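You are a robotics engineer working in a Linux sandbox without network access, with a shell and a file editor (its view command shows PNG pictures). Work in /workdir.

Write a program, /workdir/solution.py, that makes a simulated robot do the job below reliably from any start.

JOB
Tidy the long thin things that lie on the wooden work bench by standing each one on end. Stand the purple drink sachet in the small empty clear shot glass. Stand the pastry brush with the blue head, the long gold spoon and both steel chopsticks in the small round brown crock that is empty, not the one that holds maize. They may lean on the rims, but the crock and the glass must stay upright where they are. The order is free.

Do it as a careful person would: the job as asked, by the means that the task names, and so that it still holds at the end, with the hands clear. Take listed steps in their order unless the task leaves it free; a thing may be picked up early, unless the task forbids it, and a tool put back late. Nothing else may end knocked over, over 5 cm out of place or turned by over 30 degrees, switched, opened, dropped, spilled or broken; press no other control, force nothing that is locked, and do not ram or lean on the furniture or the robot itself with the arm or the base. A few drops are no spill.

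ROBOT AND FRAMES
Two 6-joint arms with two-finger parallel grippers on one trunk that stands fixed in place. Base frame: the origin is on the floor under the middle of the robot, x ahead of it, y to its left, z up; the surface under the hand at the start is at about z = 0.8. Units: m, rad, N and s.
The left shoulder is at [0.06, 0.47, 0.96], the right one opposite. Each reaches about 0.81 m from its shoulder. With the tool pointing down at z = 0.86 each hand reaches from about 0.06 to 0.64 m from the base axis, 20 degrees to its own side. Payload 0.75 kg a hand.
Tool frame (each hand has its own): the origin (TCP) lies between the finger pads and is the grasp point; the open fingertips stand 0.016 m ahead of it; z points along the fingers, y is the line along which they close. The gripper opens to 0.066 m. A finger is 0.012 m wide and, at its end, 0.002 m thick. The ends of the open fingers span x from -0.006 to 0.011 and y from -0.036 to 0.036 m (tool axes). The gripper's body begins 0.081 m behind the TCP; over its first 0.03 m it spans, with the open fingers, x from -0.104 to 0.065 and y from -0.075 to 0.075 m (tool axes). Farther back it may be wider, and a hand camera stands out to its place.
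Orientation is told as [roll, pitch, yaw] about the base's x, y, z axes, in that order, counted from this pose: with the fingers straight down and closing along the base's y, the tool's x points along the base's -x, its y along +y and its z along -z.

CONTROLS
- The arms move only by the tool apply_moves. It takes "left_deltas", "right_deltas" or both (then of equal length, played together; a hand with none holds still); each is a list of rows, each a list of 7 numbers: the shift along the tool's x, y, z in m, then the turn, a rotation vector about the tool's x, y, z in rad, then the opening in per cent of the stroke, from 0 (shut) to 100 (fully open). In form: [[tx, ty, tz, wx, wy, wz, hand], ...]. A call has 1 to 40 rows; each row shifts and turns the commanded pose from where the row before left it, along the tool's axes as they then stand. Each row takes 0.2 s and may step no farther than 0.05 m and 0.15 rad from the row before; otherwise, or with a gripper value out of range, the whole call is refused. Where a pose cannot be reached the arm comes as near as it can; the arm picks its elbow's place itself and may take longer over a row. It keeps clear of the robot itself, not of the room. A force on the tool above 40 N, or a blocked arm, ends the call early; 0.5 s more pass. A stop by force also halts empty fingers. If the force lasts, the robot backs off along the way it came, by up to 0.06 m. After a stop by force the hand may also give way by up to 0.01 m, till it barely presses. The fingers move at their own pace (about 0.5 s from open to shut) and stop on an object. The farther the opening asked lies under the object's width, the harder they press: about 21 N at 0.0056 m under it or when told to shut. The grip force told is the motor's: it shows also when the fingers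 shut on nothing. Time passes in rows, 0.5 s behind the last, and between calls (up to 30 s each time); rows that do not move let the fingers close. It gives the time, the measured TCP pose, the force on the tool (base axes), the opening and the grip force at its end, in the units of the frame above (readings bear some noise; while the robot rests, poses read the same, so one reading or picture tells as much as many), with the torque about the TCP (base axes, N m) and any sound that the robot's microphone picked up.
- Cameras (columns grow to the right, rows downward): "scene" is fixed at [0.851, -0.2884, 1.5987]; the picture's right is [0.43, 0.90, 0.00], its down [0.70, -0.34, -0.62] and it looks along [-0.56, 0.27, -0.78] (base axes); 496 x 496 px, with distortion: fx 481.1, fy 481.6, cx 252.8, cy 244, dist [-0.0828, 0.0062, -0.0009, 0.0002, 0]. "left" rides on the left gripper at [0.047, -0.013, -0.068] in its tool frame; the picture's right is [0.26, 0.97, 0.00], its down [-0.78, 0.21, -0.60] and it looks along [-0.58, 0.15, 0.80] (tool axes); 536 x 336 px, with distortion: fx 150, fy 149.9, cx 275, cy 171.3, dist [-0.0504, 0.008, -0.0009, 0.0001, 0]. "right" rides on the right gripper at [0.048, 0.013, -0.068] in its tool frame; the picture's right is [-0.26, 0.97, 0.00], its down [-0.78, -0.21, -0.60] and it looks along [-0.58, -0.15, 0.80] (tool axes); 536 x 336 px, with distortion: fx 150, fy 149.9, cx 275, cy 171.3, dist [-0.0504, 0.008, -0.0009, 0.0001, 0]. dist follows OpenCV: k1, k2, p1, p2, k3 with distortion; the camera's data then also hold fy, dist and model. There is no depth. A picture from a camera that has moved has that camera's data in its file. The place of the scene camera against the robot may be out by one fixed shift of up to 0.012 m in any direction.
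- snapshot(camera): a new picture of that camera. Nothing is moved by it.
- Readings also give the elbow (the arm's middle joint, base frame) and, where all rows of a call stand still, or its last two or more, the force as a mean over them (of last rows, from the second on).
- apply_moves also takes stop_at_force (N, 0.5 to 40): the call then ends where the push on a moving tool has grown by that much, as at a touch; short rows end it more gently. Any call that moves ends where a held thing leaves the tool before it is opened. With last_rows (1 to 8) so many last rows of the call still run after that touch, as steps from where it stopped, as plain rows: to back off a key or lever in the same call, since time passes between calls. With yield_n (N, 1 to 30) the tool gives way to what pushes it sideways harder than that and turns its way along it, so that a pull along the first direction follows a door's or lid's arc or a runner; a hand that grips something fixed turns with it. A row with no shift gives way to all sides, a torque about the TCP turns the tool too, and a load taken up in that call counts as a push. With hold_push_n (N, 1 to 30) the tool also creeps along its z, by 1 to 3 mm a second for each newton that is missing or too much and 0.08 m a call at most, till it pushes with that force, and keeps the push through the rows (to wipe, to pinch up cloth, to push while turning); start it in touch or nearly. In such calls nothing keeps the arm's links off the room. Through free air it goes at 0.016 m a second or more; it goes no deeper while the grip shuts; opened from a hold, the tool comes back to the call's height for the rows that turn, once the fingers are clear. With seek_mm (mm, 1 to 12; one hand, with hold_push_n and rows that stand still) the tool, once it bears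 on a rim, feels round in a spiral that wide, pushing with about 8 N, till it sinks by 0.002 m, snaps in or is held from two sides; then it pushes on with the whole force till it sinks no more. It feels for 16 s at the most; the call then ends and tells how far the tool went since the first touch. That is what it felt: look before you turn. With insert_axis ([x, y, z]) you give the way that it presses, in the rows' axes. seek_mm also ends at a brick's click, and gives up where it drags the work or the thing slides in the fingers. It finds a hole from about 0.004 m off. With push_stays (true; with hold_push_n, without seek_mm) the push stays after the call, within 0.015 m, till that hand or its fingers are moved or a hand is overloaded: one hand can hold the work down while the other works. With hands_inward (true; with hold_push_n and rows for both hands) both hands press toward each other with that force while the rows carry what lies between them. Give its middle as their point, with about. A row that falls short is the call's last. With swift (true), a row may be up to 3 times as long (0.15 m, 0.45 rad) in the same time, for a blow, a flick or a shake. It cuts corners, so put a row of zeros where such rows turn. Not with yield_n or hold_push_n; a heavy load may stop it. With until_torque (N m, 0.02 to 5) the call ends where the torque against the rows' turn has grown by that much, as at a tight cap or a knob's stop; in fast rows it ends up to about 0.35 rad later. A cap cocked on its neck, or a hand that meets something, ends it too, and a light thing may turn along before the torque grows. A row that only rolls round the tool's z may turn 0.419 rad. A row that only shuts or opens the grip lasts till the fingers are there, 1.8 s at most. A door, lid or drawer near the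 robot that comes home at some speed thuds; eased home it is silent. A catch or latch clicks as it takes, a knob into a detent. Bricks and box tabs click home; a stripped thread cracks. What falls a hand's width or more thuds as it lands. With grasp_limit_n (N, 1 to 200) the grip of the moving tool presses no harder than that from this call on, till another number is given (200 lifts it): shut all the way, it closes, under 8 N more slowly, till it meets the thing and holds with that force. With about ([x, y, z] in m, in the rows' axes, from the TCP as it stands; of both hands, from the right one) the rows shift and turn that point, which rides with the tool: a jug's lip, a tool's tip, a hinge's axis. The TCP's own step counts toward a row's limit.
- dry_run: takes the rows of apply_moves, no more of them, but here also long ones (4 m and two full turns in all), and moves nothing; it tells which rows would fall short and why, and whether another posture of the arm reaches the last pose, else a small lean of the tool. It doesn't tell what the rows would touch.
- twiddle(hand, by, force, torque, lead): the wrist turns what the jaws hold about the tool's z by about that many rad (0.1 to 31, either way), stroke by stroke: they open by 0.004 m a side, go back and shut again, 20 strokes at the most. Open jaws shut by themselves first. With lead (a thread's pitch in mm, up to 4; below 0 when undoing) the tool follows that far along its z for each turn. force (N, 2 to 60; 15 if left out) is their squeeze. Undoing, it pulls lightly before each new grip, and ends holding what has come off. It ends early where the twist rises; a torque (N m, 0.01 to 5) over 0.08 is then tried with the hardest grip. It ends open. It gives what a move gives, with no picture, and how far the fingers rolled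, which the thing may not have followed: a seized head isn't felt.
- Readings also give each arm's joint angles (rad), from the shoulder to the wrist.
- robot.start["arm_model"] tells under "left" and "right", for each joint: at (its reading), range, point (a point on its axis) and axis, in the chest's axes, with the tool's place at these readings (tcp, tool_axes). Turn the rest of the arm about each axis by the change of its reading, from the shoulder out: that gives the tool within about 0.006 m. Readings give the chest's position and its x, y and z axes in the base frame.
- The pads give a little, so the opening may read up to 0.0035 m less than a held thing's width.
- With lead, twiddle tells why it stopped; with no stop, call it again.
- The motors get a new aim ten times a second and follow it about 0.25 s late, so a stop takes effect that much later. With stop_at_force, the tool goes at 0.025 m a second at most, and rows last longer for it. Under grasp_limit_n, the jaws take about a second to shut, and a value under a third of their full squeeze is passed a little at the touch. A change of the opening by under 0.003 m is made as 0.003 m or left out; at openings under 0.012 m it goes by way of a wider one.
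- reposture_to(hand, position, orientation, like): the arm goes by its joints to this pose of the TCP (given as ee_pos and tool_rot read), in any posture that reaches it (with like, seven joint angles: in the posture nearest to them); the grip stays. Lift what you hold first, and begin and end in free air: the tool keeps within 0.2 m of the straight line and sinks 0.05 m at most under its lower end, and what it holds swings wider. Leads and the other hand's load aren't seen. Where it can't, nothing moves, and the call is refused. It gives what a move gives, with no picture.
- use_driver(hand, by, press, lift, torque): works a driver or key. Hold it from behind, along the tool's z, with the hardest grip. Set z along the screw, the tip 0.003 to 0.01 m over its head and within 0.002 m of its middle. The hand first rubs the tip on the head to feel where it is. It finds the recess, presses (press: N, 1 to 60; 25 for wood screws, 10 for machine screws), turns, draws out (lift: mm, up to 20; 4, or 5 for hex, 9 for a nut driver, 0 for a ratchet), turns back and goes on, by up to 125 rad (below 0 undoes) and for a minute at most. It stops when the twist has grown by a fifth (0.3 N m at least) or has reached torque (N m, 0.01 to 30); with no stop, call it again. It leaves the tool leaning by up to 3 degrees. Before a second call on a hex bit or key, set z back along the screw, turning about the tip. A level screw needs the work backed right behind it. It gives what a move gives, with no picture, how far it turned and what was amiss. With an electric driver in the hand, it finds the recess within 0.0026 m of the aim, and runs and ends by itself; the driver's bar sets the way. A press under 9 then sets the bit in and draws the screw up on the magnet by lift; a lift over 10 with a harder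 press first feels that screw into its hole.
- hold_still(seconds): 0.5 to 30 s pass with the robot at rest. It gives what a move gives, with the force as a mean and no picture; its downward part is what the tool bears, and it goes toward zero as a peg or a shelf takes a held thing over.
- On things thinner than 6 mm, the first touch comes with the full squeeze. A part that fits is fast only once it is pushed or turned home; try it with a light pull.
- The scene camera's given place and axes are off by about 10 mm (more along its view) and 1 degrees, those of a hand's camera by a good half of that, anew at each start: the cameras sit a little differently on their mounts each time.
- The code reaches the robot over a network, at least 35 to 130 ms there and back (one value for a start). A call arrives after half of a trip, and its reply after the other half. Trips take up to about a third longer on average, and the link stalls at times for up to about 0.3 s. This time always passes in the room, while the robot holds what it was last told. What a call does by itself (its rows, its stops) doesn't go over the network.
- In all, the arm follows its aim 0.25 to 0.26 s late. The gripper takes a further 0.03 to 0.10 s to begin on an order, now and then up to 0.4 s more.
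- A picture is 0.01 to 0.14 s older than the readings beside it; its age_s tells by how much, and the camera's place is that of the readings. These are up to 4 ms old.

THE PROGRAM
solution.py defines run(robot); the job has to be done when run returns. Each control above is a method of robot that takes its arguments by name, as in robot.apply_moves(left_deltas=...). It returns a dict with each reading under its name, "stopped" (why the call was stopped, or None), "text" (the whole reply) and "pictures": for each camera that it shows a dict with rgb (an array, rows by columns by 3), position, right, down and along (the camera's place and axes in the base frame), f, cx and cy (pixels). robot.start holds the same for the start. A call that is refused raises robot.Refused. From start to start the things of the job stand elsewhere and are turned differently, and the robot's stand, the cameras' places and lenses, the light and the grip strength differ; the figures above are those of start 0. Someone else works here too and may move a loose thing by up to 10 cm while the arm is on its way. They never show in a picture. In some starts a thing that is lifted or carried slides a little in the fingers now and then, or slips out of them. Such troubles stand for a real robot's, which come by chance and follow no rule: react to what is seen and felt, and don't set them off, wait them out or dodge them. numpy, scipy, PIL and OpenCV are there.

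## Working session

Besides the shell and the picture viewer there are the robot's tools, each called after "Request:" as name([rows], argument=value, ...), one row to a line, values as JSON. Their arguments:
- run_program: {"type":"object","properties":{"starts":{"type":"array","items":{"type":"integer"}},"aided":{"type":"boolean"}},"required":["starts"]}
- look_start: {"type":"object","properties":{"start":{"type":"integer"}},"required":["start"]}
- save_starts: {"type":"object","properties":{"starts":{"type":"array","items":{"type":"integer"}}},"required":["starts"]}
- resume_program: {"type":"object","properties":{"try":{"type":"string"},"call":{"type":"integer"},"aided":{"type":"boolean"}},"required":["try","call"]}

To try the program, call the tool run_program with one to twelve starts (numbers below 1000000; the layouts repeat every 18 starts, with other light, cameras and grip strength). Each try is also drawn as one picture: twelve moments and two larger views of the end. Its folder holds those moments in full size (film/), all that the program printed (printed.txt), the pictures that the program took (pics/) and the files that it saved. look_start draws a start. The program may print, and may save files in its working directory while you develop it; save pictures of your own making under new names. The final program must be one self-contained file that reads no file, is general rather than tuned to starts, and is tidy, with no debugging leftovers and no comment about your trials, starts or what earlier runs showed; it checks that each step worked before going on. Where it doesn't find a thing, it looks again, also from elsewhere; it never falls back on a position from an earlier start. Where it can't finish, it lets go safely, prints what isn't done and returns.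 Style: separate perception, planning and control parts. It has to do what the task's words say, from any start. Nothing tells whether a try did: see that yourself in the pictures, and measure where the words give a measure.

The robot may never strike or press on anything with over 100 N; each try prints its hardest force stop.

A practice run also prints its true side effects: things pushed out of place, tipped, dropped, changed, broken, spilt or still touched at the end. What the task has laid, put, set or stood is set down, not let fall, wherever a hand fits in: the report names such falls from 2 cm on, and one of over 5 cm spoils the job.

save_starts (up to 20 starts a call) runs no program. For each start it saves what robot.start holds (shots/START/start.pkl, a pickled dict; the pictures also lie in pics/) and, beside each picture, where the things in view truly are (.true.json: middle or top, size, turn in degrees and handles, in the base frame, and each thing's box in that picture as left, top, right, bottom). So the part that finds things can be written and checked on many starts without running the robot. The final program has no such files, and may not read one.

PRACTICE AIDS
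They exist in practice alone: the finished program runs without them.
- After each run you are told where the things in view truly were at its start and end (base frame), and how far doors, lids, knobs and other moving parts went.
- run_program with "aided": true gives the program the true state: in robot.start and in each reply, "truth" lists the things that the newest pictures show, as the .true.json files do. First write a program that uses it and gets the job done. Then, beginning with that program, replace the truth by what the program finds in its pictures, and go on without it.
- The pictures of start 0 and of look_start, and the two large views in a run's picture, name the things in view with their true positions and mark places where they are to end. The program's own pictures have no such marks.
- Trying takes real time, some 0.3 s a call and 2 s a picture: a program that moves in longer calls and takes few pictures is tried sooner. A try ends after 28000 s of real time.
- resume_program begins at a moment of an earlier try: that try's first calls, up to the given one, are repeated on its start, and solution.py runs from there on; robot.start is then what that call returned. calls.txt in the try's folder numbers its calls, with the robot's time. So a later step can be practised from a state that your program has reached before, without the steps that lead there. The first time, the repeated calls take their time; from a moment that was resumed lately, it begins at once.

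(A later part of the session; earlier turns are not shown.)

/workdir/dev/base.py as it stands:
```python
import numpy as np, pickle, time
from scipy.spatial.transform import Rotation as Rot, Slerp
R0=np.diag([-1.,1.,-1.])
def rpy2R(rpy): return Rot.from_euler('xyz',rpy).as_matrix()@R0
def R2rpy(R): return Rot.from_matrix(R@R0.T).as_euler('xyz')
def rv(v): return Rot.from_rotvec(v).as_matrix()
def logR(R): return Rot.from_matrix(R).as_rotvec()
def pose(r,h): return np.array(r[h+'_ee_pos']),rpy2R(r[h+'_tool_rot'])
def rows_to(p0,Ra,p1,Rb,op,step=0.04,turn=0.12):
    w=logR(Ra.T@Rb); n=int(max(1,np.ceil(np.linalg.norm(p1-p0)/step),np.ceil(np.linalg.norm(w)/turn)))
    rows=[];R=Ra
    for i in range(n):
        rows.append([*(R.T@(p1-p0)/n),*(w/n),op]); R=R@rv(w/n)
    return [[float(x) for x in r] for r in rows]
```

Request:
run_program(starts=[0], aided=true)

```text
start 0: the program ran to its end; ended at 34 s after 44 calls; force stops 0; side effects: none; picture: runs/003_start0/film.png
truly, at the start (base frame, m): drink sachet middle [0.514, -0.194, 0.804], turned 4.0 degrees; pastry brush middle [0.376, -0.348, 0.806], turned -54.0 degrees; long spoon middle [0.434, 0.209, 0.802], turned 5.0 degrees; steel chopstick middle [0.456, -0.228, 0.802], turned 3.0 degrees; steel chopstick middle [0.402, 0.147, 0.802], turned -8.0 degrees; small crock middle [0.415, -0.089, 0.851], turned -8.0 degrees; small glass middle [0.531, -0.099, 0.828], turned -3.0 degrees; garlic clove middle [0.604, -0.375, 0.81], turned 90.0 degrees; stone mortar middle [0.665, -0.22, 0.843], turned 90.0 degrees; side dish plate middle [0.62, -0.375, 0.81], turned 90.0 degrees; garlic clove middle [0.628, -0.375, 0.81], turned 90.0 degrees; wooden pestle middle [0.715, -0.335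, 0.895], turned 90.0 degrees; tea cup middle [0.675, -0.08, 0.833], turned 90.0 degrees; rice wine bowl middle [0.63, 0.142, 0.823], turned 90.0 degrees; steel cup middle [0.655, 0.01, 0.839], turned 90.0 degrees
truly, at the end (base frame, m): drink sachet middle [0.514, -0.194, 0.804], turned 4.0 degrees; shot top [0.53, -0.099, 0.808], turned -3.0 degrees; pastry brush middle [0.376, -0.348, 0.806], turned -54.0 degrees; long spoon middle [0.434, 0.209, 0.802], turned 5.0 degrees; steel chopstick middle [0.456, -0.228, 0.802], turned 3.0 degrees; steel chopstick middle [0.402, 0.147, 0.802], turned -8.0 degrees; small crock middle [0.415, -0.089, 0.851], turned -8.0 degrees; small glass middle [0.531, -0.099, 0.828], turned -3.0 degrees; stone mortar middle [0.665, -0.22, 0.843], turned 90.0 degrees; garlic clove middle [0.604, -0.375, 0.81], turned 90.0 degrees; side dish plate middle [0.62, -0.375, 0.81], turned 90.0 degrees; garlic clove middle [0.628, -0.375, 0.81], turned 90.0 degrees; wooden pestle middle [0.715, -0.335, 0.895], turned 90.0 degrees; tea cup middle [0.675, -0.08, 0.833], turned 90.0 degrees; rice wine bowl middle [0.63, 0.142, 0.823], turned 90.0 degrees; steel cup middle [0.655, 0.01, 0.839], turned 90.0 degrees
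name': 'steel chopstick', 'centre': [0.402, 0.147, 0.802], 'size': [0.224, 0.006, 0.003], 'yaw': -8.0, 'tilt': 0, 'foot_top_z': [0.8, 0.803]}, {'name': 'small crock', 'centre': [0.415, -0.089, 0.851], 'size': [0.12, 0.12, 0.102], 'yaw': -8.0, 'tilt': 0, 'foot_top_z': [0.8, 0.902]}, {'name': 'small glass', 'centre': [0.531, -0.099, 0.828], 'size': [0.046, 0.047, 0.056], 'yaw': -3.0, 'tilt': 0, 'foot_top_z': [0.8, 0.856]}, {'name': 'garlic clove', 'centre': [0.604, -0.375, 0.81], 'size': [0.034, 0.018, 0.017], 'yaw': 90.0, 'tilt': 13, 'foot_top_z': [0.798, 0.822]}, {'name': 'stone mortar', 'centre': [0.665, -0.22, 0.843], 'size': [0.156, 0.148, 0.086], 'yaw': 90.0, 'tilt': 0, 'foot_top_z': [0.8, 0.886]}, {'name': 'side dish plate', 'centre': [0.62, -0.375, 0.81], 'size': [0.108, 0.108, 0.019], 'yaw': 90.0, 'tilt': 0, 'foot_top_z': [0.8, 0.819]}, {'name': 'garlic clove', 'centre': [0.628, -0.375, 0.81], 'size': [0.034, 0.018, 0.017], 'yaw': 90.0, 'tilt': 13, 'foot_top_z': [0.798, 0.822]}, {'name': 'wooden pestle', 'centre': [0.715, -0.335, 0.895], 'size': [0.042, 0.042, 0.19], 'yaw': 90.0, 'tilt': 0, 'foot_top_z': [0.8, 0.99], 'handles': [[0.715, -0.335, 0.935]]}, {'name': 'tea cup', 'centre': [0.675, -0.08, 0.833], 'size': [0.076, 0.076, 0.066], 'yaw': 90.0, 'tilt': 0, 'foot_top_z': [0.8, 0.866]}, {'name': 'rice wine bowl', 'centre': [0.63, 0.142, 0.823], 'size': [0.116, 0.118, 0.046], 'yaw': 90.0, 'tilt': 0, 'foot_top_z': [0.8, 0.846]}, {'name': 'steel cup', 'centre': [0.655, 0.01, 0.839], 'size': [0.072, 0.072, 0.078], 'yaw': 90.0, 'tilt': 0, 'foot_top_z': [0.8, 0.878]}], 'pictures': {}}
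rep t 33.7 err mm [-0.6 -1.3 -6. ] deg [-0.54  0.75 -0.51] F [-14.2, -8.9, -11.5] None []
time: 33.7
left_ee_pos: [0.2858, 0.0475, 1.0384]
left_tool_rot: [0.021, 0.01, 0.0]
left_ft_force: [-7.1, 15.1, -7.6]
left_ft_torque: [-0.39, -0.08, -0.01]
left_opening: 0.0658
left_grip_force: 0.0
left_joint angles: [1.08, 0.457, 0.0, 0.995, 0.0, 1.712, 1.079]
left_elbow: [0.148, 0.3059, 1.203]
right_ee_pos: [0.3994, -0.2513, 1.094]
right_tool_rot: [-0.002, 0.016, 0.491]
right_ft_force: [-14.2, -8.9, -11.5]
right_ft_torque: [0.11, -0.33, -0.06]
right_opening: 0.066
right_grip_force: 0.0
right_joint angles: [0.572, 0.175, 0.0, 1.234, -0.002, 1.749, 0.082]
right_elbow: [0.1528, -0.4102, 1.2449]
chest position: [-0.0, -0.0001, 0.9599]
chest axes: [[1.0, 0.0, 0.0], [0.0, 1.0, 0.0], [0.0, 0.0, 1.0]]
zero t 34.5 err mm [-0.7 -1.3 -5.7] deg [-0.54  0.75 -0.4 ] F [-14.9, -9.2, -10.3] None []
```

```bash
cd /workdir; cut -c1-400 runs/003_start0/printed.txt; ls -R runs/003_start0 | head -40; head -5 runs/003_start0/calls.txt
```

```text
/workdir/runs/003_start0 3.13.15 (main, Aug  5 2026, 12:25:43) [GCC 15.3.0] 2 True
['Refused', 'start']
zero t 1.3 err mm [0. 0. 0.] deg [0. 0. 0.] F [1.2, 0.5, 1.8] None []
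zero t 2.0 err mm [0. 0. 0.] deg [0. 0. 0.] F [1.5, 1.5, 1.3] None []
zero t 2.8 err mm [0. 0. 0.] deg [0. 0. 0.] F [0.5, 1.6, 1.5] None []
time: 2.8
left_ee_pos: [0.2862, 0.0463, 1.0393]
left_tool_rot: [0.014, 0.009, 0.0]
left_ft_force: [-0.9, -0.3, 0.6]
left_mean force: [-0.37, -0.27, 0.88]
left_ft_torque: [0.18, 0.01, 0.01]
left_opening: 0.066
left_grip_force: 0.0
left_joint angles: [1.08, 0.457, 0.0, 0.993, 0.002, 1.709, 1.079]
left_elbow: [0.148, 0.3059, 1.203]
right_ee_pos: [0.3945, -0.255, 1.0411]
right_tool_rot: [-0.009, 0.011, 0.002]
right_ft_force: [0.5, 1.6, 1.5]
right_mean force: [1.34, 1.29, 1.65]
right_ft_torque: [-0.12, 0.07, 0.0]
right_opening: 0.066
right_grip_force: 0.0
right_joint angles: [0.572, 0.14, 0.0, 1.457, -0.002, 1.559, 0.571]
right_elbow: [0.145, -0.4161, 1.2491]
right joints allow a turn about the tool's z of: [2.443, -3.491]
chest position: [-0.0, -0.0001, 0.9599]
chest axes: [[1.0, 0.0, 0.0], [0.0, 1.0, 0.0], [0.0, 0.0, 1.0]]
(0, 0, 0.05) t 3.8 err mm [-1.7 -0.8 -1.5] deg [ 0.11 -0.11 -0.  ] F [-13.5, -8.1, -10.2] None []
(0, 0, -0.05) t 4.8 err mm [ 0.6 -0.1  0.9] deg [0. 0. 0.] F [6.7, 5.2, 6.5] None []
(0, 0, -0.05) t 5.8 err mm [ 0.6 -0.5  7.1] deg [ 0.4  -0.74 -0.  ] F [1.5, 2.2, 7.3] None []
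(0, 0, 0.05) t 6.7 err mm [-0.7 -1.  -5.2] deg [-0.4   0.57  0.01] F [-5.8, -4.2, -7.6] None []
(0.05, 0, 0) t 7.7 err mm [-2.  -1.2  2.1] deg [ 0.12 -0.23 -0.  ] F [-17.7, -8.5, -9.3] None []
(-0.05, 0, 0) t 8.7 err mm [ 4.6  0.3 -4.3] deg [-0.57  0.86  0.01] F [16.3, 9.2, 5.8] None []
(0, -0.05, 0) t 9.6 err mm [ 4.2  3.  -5.1] deg [-0.4   0.86  0.01] F [15.0, 9.3, 5.9] None []
(0, 0.05, 0) t 10.6 err mm [ 0.5 -3.9  0.4] deg [ 0.23 -0.23 -0.  ] F [-13.4, -9.8, -8.0] None []
(0, 0, 0.002) t 11.4 err mm [ 0.1 -2.6  0.3] deg [ 0.12 -0.23 -0.  ] F [-12.7, -8.6, -8.5] None []
(0, 0, 0.002) t 12.2 err mm [-0.1 -2.9 -0.7] deg [ 0.   -0.11 -0.  ] F [-12.1, -8.7, -9.0] None []
(0, 0, 0.002) t 12.9 err mm [ 0.1 -2.8  0.1] deg [ 0.11 -0.11 -0.  ] F [-12.6, -9.1, -9.3] None []
(0, 0, 0.002) t 13.7 err mm [ 0.3 -2.4  0.3] deg [ 0.12 -0.23 -0.  ] F [-13.2, -9.1, -8.7] None []
(0, 0, 0.002) t 14.5 err mm [ 0.3 -2.6  0.6] deg [ 0.12 -0.23 -0.  ] F [-13.3, -9.2, -8.6] None []
(0, 0, -0.002) t 15.3 err mm [ 0.3 -1.8  3.2] deg [ 0.23 -0.34 -0.  ] F [-7.7, -6.8, -2.0] None []
(0, 0, -0.002) t 16.0 err mm [ 1.1 -1.3  5.2] deg [ 0.29 -0.52 -0.  ] F [0.6, 0.0, 3.9] None []
(0, 0, -0.002) t 16.8 err mm [ 1.2 -1.1  5.6] deg [ 0.4  -0.63 -0.  ] F [4.3, 1.6, 7.0] None []
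(0, 0, -0.002) t 17.6 err mm [ 0.8 -1.3  4.6] deg [ 0.29 -0.4  -0.  ] F [4.3, 2.1, 7.1] None []
(0, 0, -0.002) t 18.4 err mm [ 1.2 -1.4  5.7] deg [ 0.29 -0.52 -0.  ] F [4.7, 2.1, 7.0] None []
(0, 0.002, 0) t 19.1 err mm [ 0.6 -2.2  5.7] deg [ 0.29 -0.52 -0.  ] F [0.5, 0.2, 4.2] None []
(0, 0.002, 0) t 19.9 err mm [-0.5 -2.1  4.6] deg [ 0.29 -0.4  -0.  ] F [-3.8, -2.3, 0.4] None []
(0, 0.002, 0) t 20.7 err mm [-1.6 -2.1  3.4] deg [ 0.23 -0.34 -0.  ] F [-9.0, -5.7, -3.1] None []
(0, 0.002, 0) t 21.4 err mm [-1.6 -1.7  2.5] deg [ 0.11 -0.23 -0.06] F [-13.7, -10.1, -7.8] None []
(0, -0.002, 0) t 22.2 err mm [-1.5  0.5  2.5] deg [ 0.11 -0.23 -0.06] F [-5.4, -1.6, -1.3] None []
(0, -0.002, 0) t 23.0 err mm [-0.8  1.5  2.6] deg [ 0.11 -0.23 -0.06] F [1.1, 2.2, 3.0] None []
(0, -0.002, 0) t 23.8 err mm [0.2 1.7 2.6] deg [ 0.11 -0.23 -0.06] F [3.1, 2.5, 1.6] None []
(0, -0.002, 0) t 24.6 err mm [1.4 1.9 2.4] deg [ 0.11 -0.23 -0.06] F [2.2, 3.2, 2.3] None []
hold t 26.1 err mm [1.5 1.9 2.4] deg [ 0.11 -0.23 -0.06] F [2.5, 4.4, 3.2] None []
taken
dict_keys(['stopped', 'text', 'taken', 'truth', 'pictures'])
60 27.2 0.0401 0.2
30 28.2 0.0199 0.0
10 29.3 0.006 0.0
0 30.3 0.0 16.3
100 32.4 0.066 0.0
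{'stopped': None, 'text': 'right hand would fall short: row 2 (row 2: joint 2 at its end (1 is at the shoulder); short by 0.071 m and 0.0 rad; no clear posture reaches the last pose from here)', 'right hand would fall short': 'row 2 (row 2: joint 2 at its end (1 is at the shoulder); short by 0.071 m and 0.0 rad; no clear posture reaches the last pose from here)', 'truth': [{'name': 'drink sachet',
rep t 33.7 err mm [-0.6 -1.3 -6. ] deg [-0.54  0.75 -0.51] F [-14.2, -8.9, -11.5] None []
time: 33.7
left_ee_pos: [0.2858, 0.0475, 1.0384]
left_tool_rot: [0.021, 0.01, 0.0]
left_ft_force: [-7.1, 15.1, -7.6]
left_ft_torque: [-0.39, -0.08, -0.01]
left_opening: 0.0658
left_grip_force: 0.0
left_joint angles: [1.08, 0.457, 0.0, 0.995, 0.0, 1.712, 1.079]
left_elbow: [0.148, 0.3059, 1.203]
right_ee_pos: [0.3994, -0.2513, 1.094]
right_tool_rot: [-0.002, 0.016, 0.491]
right_ft_force: [-14.2, -8.9, -11.5]
right_ft_torque: [0.11, -0.33, -0.06]
right_opening: 0.066
right_grip_force: 0.0
right_joint angles: [0.572, 0.175, 0.0, 1.234, -0.002, 1.749, 0.082]
right_elbow: [0.1528, -0.4102, 1.2449]
chest position: [-0.0, -0.0001, 0.9599]
chest axes: [[1.0, 0.0, 0.0], [0.0, 1.0, 0.0], [0.0, 0.0, 1.0]]
zero t 34.5 err mm [-0.7 -1.3 -5.7] deg [-0.54  0.75 -0.4 ] F [-14.9, -9.2, -10.3] None []
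runs/003_start0:
calls.txt
film
film.png
pics
printed.txt
solution.py

runs/003_start0/film:
00_0s.png
01_6s.png
02_6s.png
03_11s.png
04_17s.png
05_17s.png
06_22s.png
07_22s.png
08_27s.png
09_32s.png
10_32s.png
11_34s.png

runs/003_start0/pics:
000_left.json
000_left.png
000_right.json
000_right.png
000_scene.json
000_scene.png
035_right.json
035_right.png
037_right.json
037_right.png
040_right.json
040_right.png
042_right.json
042_right.png
044_right.json
044_right.png
047_right.json
1 1.3 s apply_moves
2 2.0 s apply_moves
3 2.8 s apply_moves
4 3.8 s apply_moves
5 4.8 s apply_moves
```

```bash
cd /workdir; cat > dev/mont.py <<'E'
import sys
from PIL import Image, ImageDraw
def mont(files,out,cols=3,scale=1.0,crop=None):
    ims=[Image.open(f).convert('RGB') for f in files]
    if crop: ims=[i.crop(crop) for i in ims]
    ims=[i.resize((int(i.width*scale),int(i.height*scale)),Image.LANCZOS) for i in ims]
    w=max(i.width for i in ims);h=max(i.height for i in ims)
    rows=(len(ims)+cols-1)//cols
    m=Image.new('RGB',(w*cols,h*rows))
    d=ImageDraw.Draw(m)
    for k,i in enumerate(ims):
        m.paste(i,((k%cols)*w,(k//cols)*h)); d.text(((k%cols)*w+3,(k//cols)*h+3),files[k].split('/')[-1],fill=(0,255,0))
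    m.save(out)
if __name__=='__main__':
    mont(sys.argv[4:],sys.argv[1],int(sys.argv[2]),float(sys.argv[3]))
E
python3 dev/mont.py pics/a.png 3 1 runs/003_start0/pics/0[34]*_right.png; sed -n 30,50p runs/003_start0/calls.txt
```

```text
30 26.1 s hold_still
31 26.2 s snapshot
32 27.2 s apply_moves
33 27.2 s snapshot
34 28.2 s apply_moves
35 28.3 s snapshot
36 29.3 s apply_moves
37 29.3 s snapshot
38 30.3 s apply_moves
39 30.4 s snapshot
40 32.4 s apply_moves
41 32.5 s snapshot
42 32.5 s dry_run
43 33.7 s reposture_to
44 34.5 s apply_moves
```

View /workdir/pics/a.png

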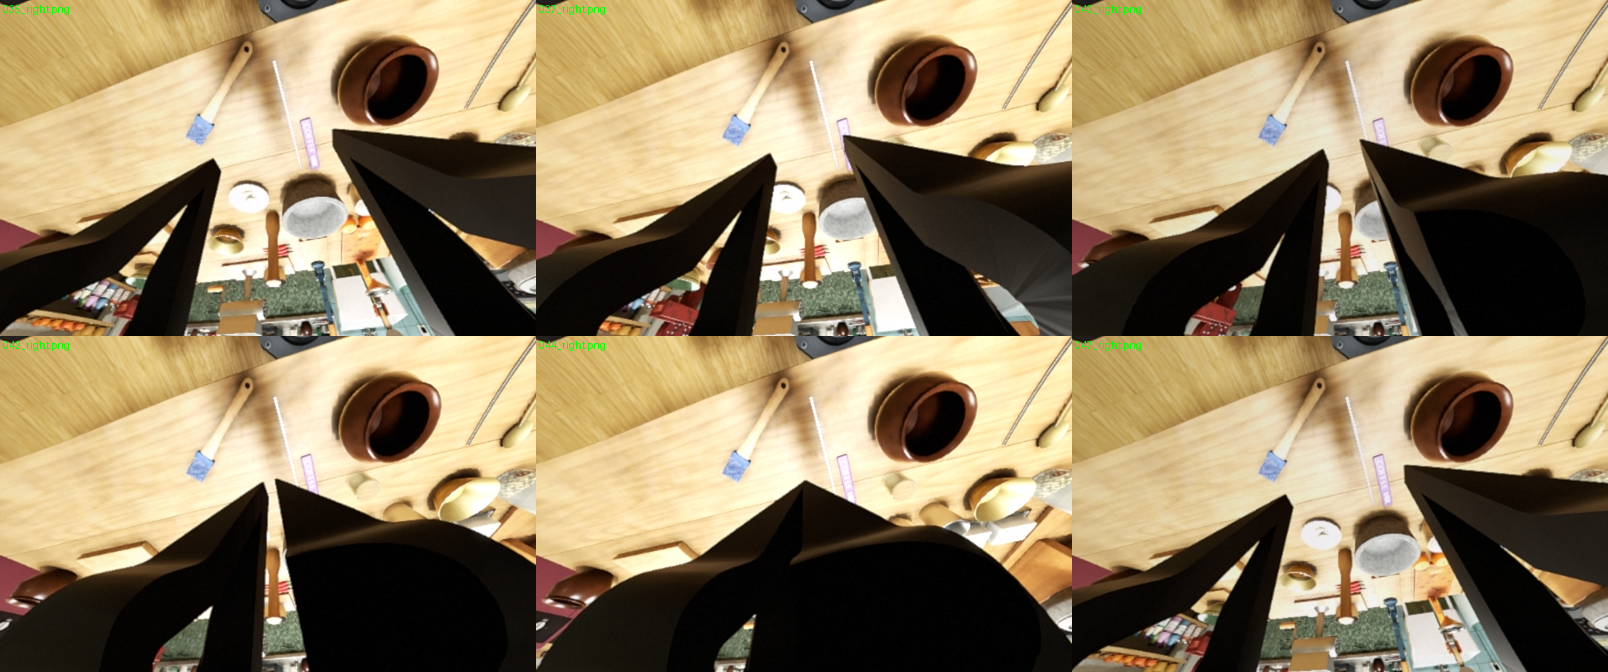

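View /workdir/runs/003_start0/film.png

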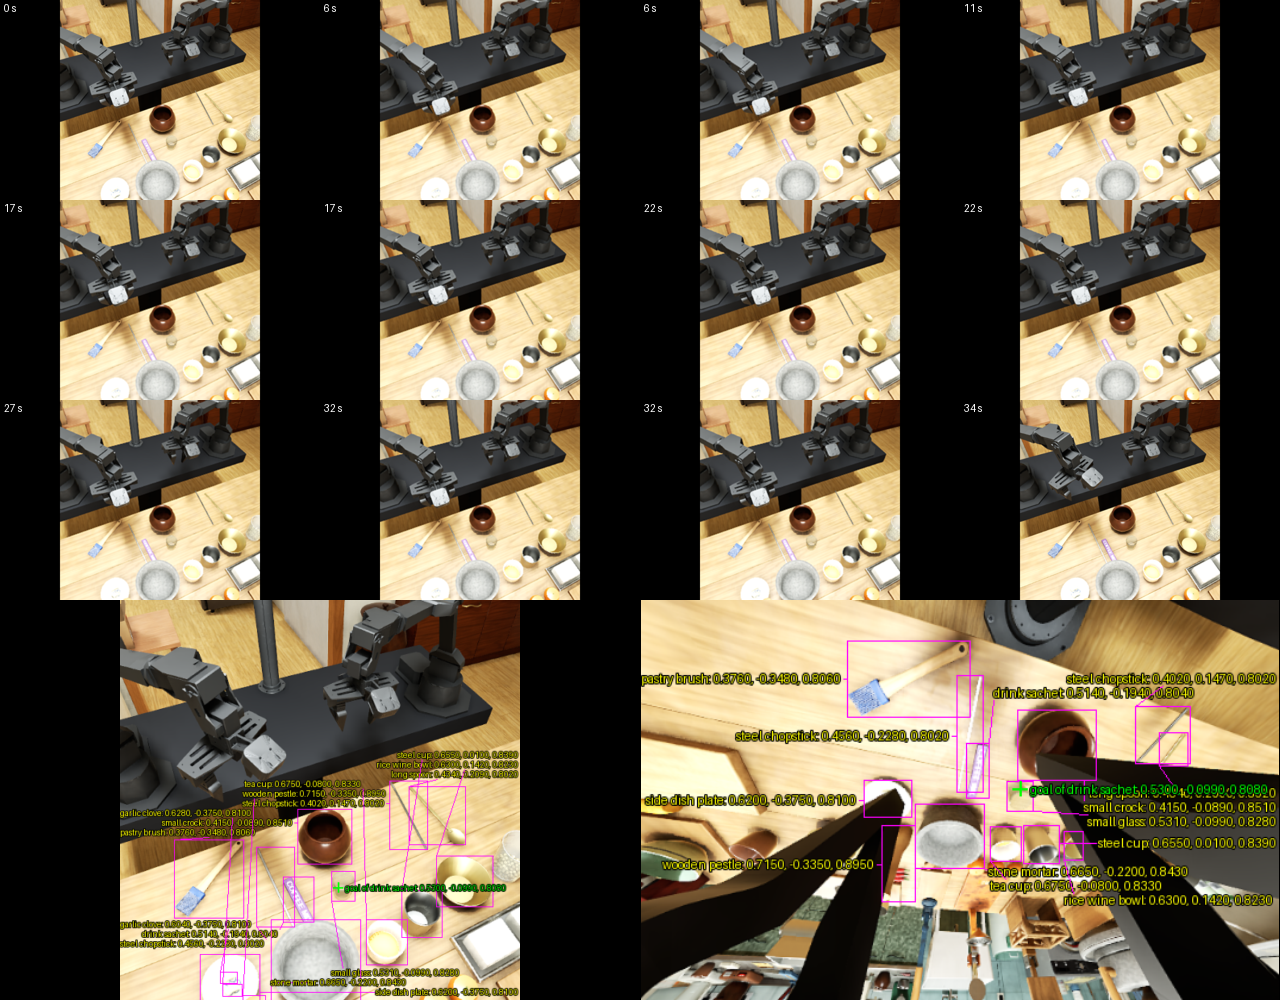

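```bash
cd /workdir; cat >> dev/base.py <<'E'

IDX=[0,1,3,4,5,6]
class Kin:
    def __init__(s,m,chest):
        s.q0=np.array(m['at'])[IDX]; s.rng=np.array(m['range'])[IDX]
        s.pt=np.array(m['point'])[IDX]+chest; a=np.array(m['axis'])[IDX]; s.ax=a/np.linalg.norm(a,axis=1)[:,None]
        s.tcp=np.array(m['tcp'])+chest
        s.Rt=Rot.from_matrix(np.array(m['tool_axes']).T).as_matrix()
    def chain(s,q):
        R=np.eye(3);t=np.zeros(3);P=[];A=[]
        for i in range(6):
            P.append(R@s.pt[i]+t);A.append(R@s.ax[i])
            E=rv(s.ax[i]*(q[i]-s.q0[i])); t=t+R@(s.pt[i]-E@s.pt[i]); R=R@E
        return R@s.tcp+t,R@s.Rt,np.array(P),np.array(A)
    def fk(s,q): return s.chain(q)[:2]
    def ik(s,p,R,q):
        q=np.array(q,float)
        for it in range(100):
            t,Q,P,A=s.chain(q)
            e=np.r_[p-t,0.3*logR(R@Q.T)]
            if np.linalg.norm(e)<1e-4: return q
            J=np.vstack([np.cross(A,t-P).T,0.3*A.T])
            dq=np.linalg.solve(J.T@J+1e-4*np.eye(6),J.T@e); dq*=min(1,0.3/np.abs(dq).max())
            q=np.clip(q+dq,s.rng[:,0]+.03,s.rng[:,1]-.03)
        return None
def joints(r,h): return np.array(r[h+'_joint angles'])[IDX]
def q7(q): return [float(x) for x in np.insert(q,2,0.)]
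E
cat > solution.py <<'E'
import sys; sys.path.insert(0,'/workdir/dev')
from base import *
def run(robot):
    r=robot.start; log=[]
    rng=np.random.default_rng(1)
    K={h:Kin(r['arm_model'][h],np.array(r['chest position'])) for h in ('left','right')}
    def park(h):
        s=1 if h=='left' else -1
        return robot.reposture_to(hand=h,position=[0.3,0.5*s,1.12],orientation=[0,0,0])
    for h in ('right','left'):
        o='left' if h=='right' else 'right'; s=1 if h=='left' else -1
        r=park(o)
        k=K[h]
        n=0
        while n<22:
            p=np.array([rng.uniform(.28,.5),s*rng.uniform(0.05,.42),rng.uniform(1.03,1.2)])
            R=rv([0,0,rng.uniform(-1.6,1.6)])@R0@rv([rng.uniform(-.3,.3),0,0])@rv([0,rng.uniform(-.7,.5),0])
            q=k.ik(p,R,joints(r,h))
            if q is None: continue
            try: r=robot.reposture_to(hand=h,position=p.tolist(),orientation=R2rpy(R).tolist(),like=q7(q))
            except robot.Refused as e: print('refused',e); continue
            r=robot.hold_still(seconds=0.5)
            sn=robot.snapshot(camera=h); n+=1
            pm,Rm=pose(r,h); pf,Rf=k.fk(joints(r,h))
            print(h,np.round(p,3),np.round(1000*(pm-p),1),'fk',np.round(1000*(pm-pf),1),np.round(np.degrees(logR(Rm@Rf.T)),2),np.round(joints(r,h)-q,3))
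            log.append(dict(h=h,r={a:b for a,b in r.items() if a not in('truth','pictures')},cmd=(p,R,q),pic=sn['pictures'][h],truth=sn.get('truth')))
    pickle.dump((dict(robot.start),log),open('log.pkl','wb'))
E
```

```text
(no output)
```

Request:
run_program(starts=[0,21], aided=true)

```text
start 0: the program ran to its end; ended at 134 s after 134 calls; force stops 0; side effects: none; picture: runs/004_start0/film.png
truly, at the start (base frame, m): drink sachet middle [0.514, -0.194, 0.804], turned 4.0 degrees; pastry brush middle [0.376, -0.348, 0.806], turned -54.0 degrees; long spoon middle [0.434, 0.209, 0.802], turned 5.0 degrees; steel chopstick middle [0.456, -0.228, 0.802], turned 3.0 degrees; steel chopstick middle [0.402, 0.147, 0.802], turned -8.0 degrees; small crock middle [0.415, -0.089, 0.851], turned -8.0 degrees; small glass middle [0.531, -0.099, 0.828], turned -3.0 degrees; garlic clove middle [0.604, -0.375, 0.81], turned 90.0 degrees; stone mortar middle [0.665, -0.22, 0.843], turned 90.0 degrees; side dish plate middle [0.62, -0.375, 0.81], turned 90.0 degrees; garlic clove middle [0.628, -0.375, 0.81], turned 90.0 degrees; wooden pestle middle [0.715, -0.335, 0.895], turned 90.0 degrees; tea cup middle [0.675, -0.08, 0.833], turned 90.0 degrees; rice wine bowl middle [0.63, 0.142, 0.823], turned 90.0 degrees; steel cup middle [0.655, 0.01, 0.839], turned 90.0 degrees
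truly, at the end (base frame, m): drink sachet middle [0.514, -0.194, 0.804], turned 4.0 degrees; pastry brush middle [0.376, -0.348, 0.806], turned -54.0 degrees; crock top [0.415, -0.089, 0.805], turned -8.0 degrees; long spoon middle [0.434, 0.209, 0.802], turned 5.0 degrees; steel chopstick middle [0.456, -0.228, 0.802], turned 3.0 degrees; steel chopstick middle [0.402, 0.147, 0.802], turned -8.0 degrees; soybean measuring cup middle [0.635, 0.27, 0.85], turned -90.0 degrees; small crock middle [0.415, -0.089, 0.851], turned -8.0 degrees; rice wine bowl middle [0.63, 0.142, 0.823], turned 90.0 degrees; garlic clove middle [0.604, -0.375, 0.81], turned 90.0 degrees
truly, parts that move: hand vacuum power button slides from 0 (shut) to 2 (open) mm: -0 at the start, -0 to -0 on the way, -0 at the end
321 1.132] [  4.9  -1.9 -15.4] fk [0.2 0.4 0.7] [ 0.   -0.1   0.02] [ 0.005  0.038 -0.002 -0.004  0.006  0.002]
left [0.297 0.406 1.122] [ 4.  -0.7 -4.8] fk [-0.2  0.2  0.2] [0.01 0.05 0.07] [ 0.001  0.021 -0.    -0.002 -0.004 -0.003]
left [0.314 0.239 1.054] [-2.   2.9 -4.2] fk [-0.1  0.4 -0.3] [-0.03  0.06 -0.03] [-0.001 -0.001  0.015  0.004 -0.001 -0.003]
left [0.29  0.115 1.063] [-1.1  0.8 -5.7] fk [-0.  -0.2  0.1] [-0.   -0.11  0.05] [ 0.003  0.005  0.013 -0.006 -0.001  0.002]
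left [0.49  0.345 1.144] [  3.9  -5.2 -16.1] fk [ 0.1 -0.  -0.5] [ 0.03  0.02 -0.13] [ 0.003  0.038 -0.007  0.008  0.01  -0.005]
left [0.306 0.183 1.046] [  1.8  -1.9 -11.9] fk [0.2 0.1 0.2] [-0.03 -0.04 -0.11] [-0.002  0.034 -0.002  0.001  0.002  0.002]
left [0.343 0.086 1.156] [ 0.8 -0.4 -7.7] fk [ 0.   0.3 -0. ] [-0.07  0.07  0.08] [-0.003  0.004  0.018  0.007 -0.005 -0.005]
left [0.374 0.304 1.057] [ 1.1 -1.7 -8.2] fk [-0.1 -0.3  0.7] [-0.13 -0.02 -0.02] [ 0.001  0.026 -0.001  0.002  0.005  0.   ]
left [0.309 0.193 1.088] [ 0.6  1.3 -4.8] fk [-0.1 -0.1 -0.6] [ 0.08  0.03 -0.1 ] [-0.005  0.005  0.01   0.003 -0.002 -0.005]
left [0.484 0.28  1.05 ] [  1.7  -1.  -17. ] fk [0.7 0.2 0.8] [ 0.01 -0.17  0.  ] [ 0.002  0.036  0.003 -0.001  0.004 -0.001]
left [0.419 0.278 1.035] [  3.1   0.6 -14.3] fk [ 0.1 -0.  -0.2] [ 0.02 -0.01 -0.06] [-0.003  0.034  0.002 -0.001 -0.003  0.002]
left [0.427 0.306 1.058] [-1.3  1.  -5.6] fk [-0. -0.  0.] [-0.01 -0.01  0.01] [-0.002  0.005  0.012  0.005 -0.002  0.001]
left [0.422 0.4   1.089] [  3.4  -4.5 -11.6] fk [ 0.3 -0.   0.4] [-0.07 -0.08  0.03] [ 0.005  0.03   0.002  0.005 -0.005 -0.002]
left [0.341 0.254 1.125] [  3.6  -1.  -15.3] fk [-0.3  0.3  0.1] [ 0.01  0.11 -0.12] [-0.004  0.03   0.016 -0.    -0.007 -0.   ]
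left [0.416 0.143 1.098] [-0.5  1.8 -6.5] fk [ 0.   0.2 -0.5] [0.08 0.06 0.03] [-0.001  0.002  0.017 -0.003 -0.001 -0.001]
left [0.294 0.069 1.066] [  2.9  -0.5 -15.5] fk [ 0.1  0.4 -0.4] [0.04 0.09 0.02] [-0.001  0.031 -0.001 -0.012  0.005  0.009]
left [0.36  0.072 1.139] [-1.2  0.5 -8.1] fk [-0.1 -0.1  0.5] [-0.04 -0.06  0.  ] [0.001 0.005 0.014 0.001 0.002 0.008]
left [0.323 0.14  1.114] [ 0.4  0.3 -5.7] fk [ 0.2 -0.  -0.1] [ 0.01 -0.05 -0.03] [-0.002  0.007  0.009  0.003  0.001 -0.001]
left [0.327 0.338 1.077] [ 1.5 -3.4 -7.8] fk [ 0.  -0.1  0.6] [-0.04 -0.1  -0.07] [ 0.002  0.031 -0.003  0.005  0.005 -0.006]
left [0.318 0.23  1.094] [ 0.1  0.2 -2.2] fk [0.2 0.3 0.4] [-0.05 -0.02  0.05] [-0.002  0.007 -0.002  0.006  0.004  0.002]

start 21: the program ran to its end; ended at 139 s after 134 calls; force stops 0; side effects: none; picture: runs/004_start21/film.png
truly, at the start (base frame, m): drink sachet middle [0.447, -0.194, 0.804], turned -32.0 degrees; pastry brush middle [0.36, -0.418, 0.806], turned 123.0 degrees; long spoon middle [0.454, 0.341, 0.802], turned 54.0 degrees; steel chopstick middle [0.437, -0.267, 0.802], turned 176.0 degrees; steel chopstick middle [0.431, 0.112, 0.802], turned -141.0 degrees; small crock middle [0.53, -0.05, 0.851], turned 90.0 degrees; small glass middle [0.55, -0.159, 0.828], turned 90.0 degrees; rice wine bowl middle [0.63, 0.092, 0.823], turned 90.0 degrees; garlic clove middle [0.604, -0.425, 0.81], turned 90.0 degrees; soybean measuring cup middle [0.635, 0.22, 0.85], turned -90.0 degrees; stone mortar middle [0.665, -0.27, 0.843], turned 90.0 degrees; side dish plate middle [0.62, -0.425, 0.81], turned 90.0 degrees; garlic clove middle [0.628, -0.425, 0.81], turned 90.0 degrees; steel cup middle [0.655, -0.04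, 0.839], turned 90.0 degrees; wooden pestle middle [0.715, -0.385, 0.895], turned 90.0 degrees; tea cup middle [0.675, -0.13, 0.833], turned 90.0 degrees
truly, at the end (base frame, m): drink sachet middle [0.447, -0.194, 0.804], turned -32.0 degrees; shot top [0.55, -0.16, 0.808], turned 90.0 degrees; pastry brush middle [0.36, -0.418, 0.806], turned 123.0 degrees; crock top [0.53, -0.05, 0.805], turned 90.0 degrees; long spoon middle [0.454, 0.341, 0.802], turned 54.0 degrees; steel chopstick middle [0.437, -0.267, 0.802], turned 176.0 degrees; steel chopstick middle [0.431, 0.112, 0.802], turned -141.0 degrees; soybean measuring cup middle [0.635, 0.22, 0.85], turned -90.0 degrees; small crock middle [0.53, -0.05, 0.851], turned 90.0 degrees; garlic clove middle [0.604, -0.425, 0.81], turned 90.0 degrees; rice wine bowl middle [0.63, 0.092, 0.823], turned 90.0 degrees; side dish plate middle [0.62, -0.425, 0.81], turned 90.0 degrees; garlic clove middle [0.628, -0.425, 0.81], turned 90.0 degrees
truly, parts that move: hand vacuum power button slides from 0 (shut) to 2 (open) mm: -0 at the start, -0 to -0 on the way, -0 at the end
.9  -1.4 -15.2] fk [-0.  -0.1 -0.5] [ 0.02  0.08 -0.05] [ 0.004  0.036 -0.005 -0.009  0.007  0.007]
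left [0.297 0.406 1.122] [ 4.1 -1.3 -5. ] fk [ 0.5 -0.1 -0.2] [ 0.06 -0.04  0.02] [-0.005  0.02  -0.001  0.007 -0.002 -0.007]
left [0.314 0.239 1.054] [-1.6  2.4 -4.5] fk [ 0.2 -0.3  0.6] [-0.17  0.   -0.07] [-0.004  0.004  0.012  0.008  0.003 -0.003]
left [0.29  0.115 1.063] [-0.8  0.7 -5.9] fk [ 0.3  0.2 -0.2] [ 0.02  0.1  -0.01] [ 0.003  0.003  0.016 -0.005 -0.006  0.002]
left [0.49  0.345 1.144] [  4.3  -5.  -16.5] fk [ 0.4 -0.8 -0.4] [-0.09  0.   -0.09] [ 0.001  0.038 -0.005  0.008  0.009 -0.004]
left [0.306 0.183 1.046] [  2.5  -2.  -12.1] fk [ 0.5 -0.1 -0.1] [-0.05 -0.1   0.01] [-0.002  0.033 -0.    -0.002  0.     0.003]
left [0.343 0.086 1.156] [ 0.3 -0.6 -7.4] fk [-0.1 -0.4 -0.4] [-0.01  0.05  0.06] [-0.002  0.004  0.017  0.007 -0.002 -0.003]
left [0.374 0.304 1.057] [ 0.6 -1.7 -8.8] fk [ 0.1 -0.   0.1] [-0.04 -0.08 -0.01] [0.003 0.023 0.001 0.001 0.003 0.006]
left [0.309 0.193 1.088] [ 0.8  1.4 -5.2] fk [ 0.6 -0.1 -0.6] [-0.06  0.04 -0.02] [-0.001  0.004  0.014 -0.002 -0.002  0.   ]
left [0.484 0.28  1.05 ] [  1.3  -1.1 -17. ] fk [ 0.   0.  -0.1] [-0.09  0.06  0.05] [ 0.002  0.034  0.003 -0.001  0.002 -0.   ]
left [0.419 0.278 1.035] [  2.8   0.1 -13.8] fk [0.5 0.1 0.3] [-0.   -0.15  0.03] [-0.001  0.035 -0.    -0.001  0.002 -0.001]
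left [0.427 0.306 1.058] [-1.5  1.1 -6. ] fk [ 0.5  0.2 -0.1] [-0.07 -0.04  0.01] [-0.003  0.004  0.013  0.008 -0.001  0.002]
left [0.422 0.4   1.089] [  3.3  -3.9 -11.8] fk [-0.  -0.1  0.2] [-0.03  0.01 -0.1 ] [ 0.003  0.032  0.     0.005 -0.003 -0.004]
left [0.341 0.254 1.125] [  3.3  -1.5 -15.7] fk [-0.1 -0.1  0.1] [ 0.   -0.02  0.01] [-0.     0.03   0.018 -0.005 -0.007  0.003]
left [0.416 0.143 1.098] [-0.3  1.7 -6.4] fk [0.4 0.1 0.5] [-0.1  -0.04 -0.08] [-0.     0.005  0.015 -0.003  0.003 -0.001]
left [0.294 0.069 1.066] [  2.5  -0.7 -16.3] fk [-0.1  0.  -0.6] [ 0.12 -0.03  0.04] [-0.003  0.031  0.002 -0.003  0.003 -0.001]
left [0.36  0.072 1.139] [-0.8  0.7 -7.7] fk [-0.2  0.1  0.3] [-0.03 -0.07 -0.05] [ 0.001  0.003  0.016 -0.001 -0.003  0.001]
left [0.323 0.14  1.114] [ 0.1  1.4 -5.7] fk [-0.2  0.1 -0.4] [-0.02  0.05 -0.01] [-0.002  0.004  0.013 -0.001 -0.001 -0.002]
left [0.327 0.338 1.077] [ 1.2 -3.3 -7.5] fk [ 0.2  0.  -0.1] [ 0.05 -0.03  0.03] [ 0.004  0.027 -0.003  0.005  0.005 -0.006]
left [0.318 0.23  1.094] [-0.6  1.1 -1.1] fk [0.2 0.1 0.3] [ 0.06 -0.08  0.01] [-0.002 -0.     0.002  0.006  0.003  0.008]
```

```bash
cd /workdir; ls runs/004_start0/pics | head -20; python3 dev/mont.py pics/a.png 4 0.75 $(ls runs/004_start0/pics/*_right.png | sed -n 2,13p) $(ls runs/004_start0/pics/*_left.png | sed -n 2,9p); python3 -c "
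import pickle
s,log=pickle.load(open('runs/004_start0/log.pkl','rb'))
print(log[0]['truth']); print(s['truth'][:3]); print(log[0]['pic'].keys())
"
```

```text
000_left.json
000_left.png
000_right.json
000_right.png
000_scene.json
000_scene.png
005_right.json
005_right.png
008_right.json
008_right.png
012_right.json
012_right.png
015_right.json
015_right.png
019_right.json
019_right.png
022_right.json
022_right.png
026_right.json
026_right.png
[{'name': 'drink sachet', 'centre': [0.514, -0.194, 0.804], 'size': [0.125, 0.022, 0.008], 'yaw': 4.0, 'tilt': 0, 'foot_top_z': [0.8, 0.808]}, {'name': 'shot', 'top': [0.53, -0.099, 0.808], 'size': [0.025, 0.025], 'yaw': -3.0}, {'name': 'pastry brush', 'centre': [0.376, -0.348, 0.806], 'size': [0.206, 0.036, 0.011], 'yaw': -54.0, 'tilt': 0, 'foot_top_z': [0.8, 0.811], 'handles': [[0.354, -0.317, 0.805]]}, {'name': 'long spoon', 'centre': [0.434, 0.209, 0.802], 'size': [0.211, 0.04, 0.007], 'yaw': 5.0, 'tilt': 1, 'foot_top_z': [0.797, 0.808]}, {'name': 'steel chopstick', 'centre': [0.456, -0.228, 0.802], 'size': [0.224, 0.006, 0.003], 'yaw': 3.0, 'tilt': 0, 'foot_top_z': [0.8, 0.803]}, {'name': 'steel chopstick', 'centre': [0.402, 0.147, 0.802], 'size': [0.224, 0.006, 0.003], 'yaw': -8.0, 'tilt': 0, 'foot_top_z': [0.8, 0.803]}, {'name': 'garlic clove', 'centre': [0.604, -0.375, 0.81], 'size': [0.034, 0.018, 0.017], 'yaw': 90.0, 'tilt': 13, 'foot_top_z': [0.798, 0.822]}, {'name': 'side dish plate', 'centre': [0.62, -0.375, 0.81], 'size': [0.108, 0.108, 0.019], 'yaw': 90.0, 'tilt': 0, 'foot_top_z': [0.8, 0.819]}, {'name': 'garlic clove', 'centre': [0.628, -0.375, 0.81], 'size': [0.034, 0.018, 0.017], 'yaw': 90.0, 'tilt': 13, 'foot_top_z': [0.798, 0.822]}, {'name': 'wooden pestle', 'centre': [0.715, -0.335, 0.895], 'size': [0.042, 0.042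, 0.19], 'yaw': 90.0, 'tilt': 0, 'foot_top_z': [0.8, 0.99], 'handles': [[0.715, -0.335, 0.935]]}, {'name': 'small crock', 'centre': [0.415, -0.089, 0.851], 'size': [0.12, 0.12, 0.102], 'yaw': -8.0, 'tilt': 0, 'foot_top_z': [0.8, 0.902]}, {'name': 'stone mortar', 'centre': [0.665, -0.22, 0.843], 'size': [0.156, 0.148, 0.086], 'yaw': 90.0, 'tilt': 0, 'foot_top_z': [0.8, 0.886]}, {'name': 'small glass', 'centre': [0.531, -0.099, 0.828], 'size': [0.046, 0.047, 0.056], 'yaw': -3.0, 'tilt': 0, 'foot_top_z': [0.8, 0.856]}, {'name': 'hand vacuum power button', 'centre': [0.456, 0.8, 0.897], 'handles': [[0.456, 0.8, 0.899]], 'moves': 'slides', 'axis': [-0.02, 0.0, -1.0], 'now': -0.0, 'shut_open': [0.0, 0.002]}]
[{'name': 'drink sachet', 'centre': [0.514, -0.194, 0.804], 'size': [0.125, 0.022, 0.008], 'yaw': 4.0, 'tilt': 0, 'foot_top_z': [0.8, 0.808]}, {'name': 'pastry brush', 'centre': [0.376, -0.348, 0.806], 'size': [0.206, 0.036, 0.011], 'yaw': -54.0, 'tilt': 0, 'foot_top_z': [0.8, 0.811], 'handles': [[0.354, -0.317, 0.805]]}, {'name': 'long spoon', 'centre': [0.434, 0.209, 0.802], 'size': [0.211, 0.04, 0.007], 'yaw': 5.0, 'tilt': 1, 'foot_top_z': [0.797, 0.808]}]
dict_keys(['position', 'right', 'down', 'along', 'f', 'cx', 'cy', 'fy', 'dist', 'model', 'age_s', 'rgb'])
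```

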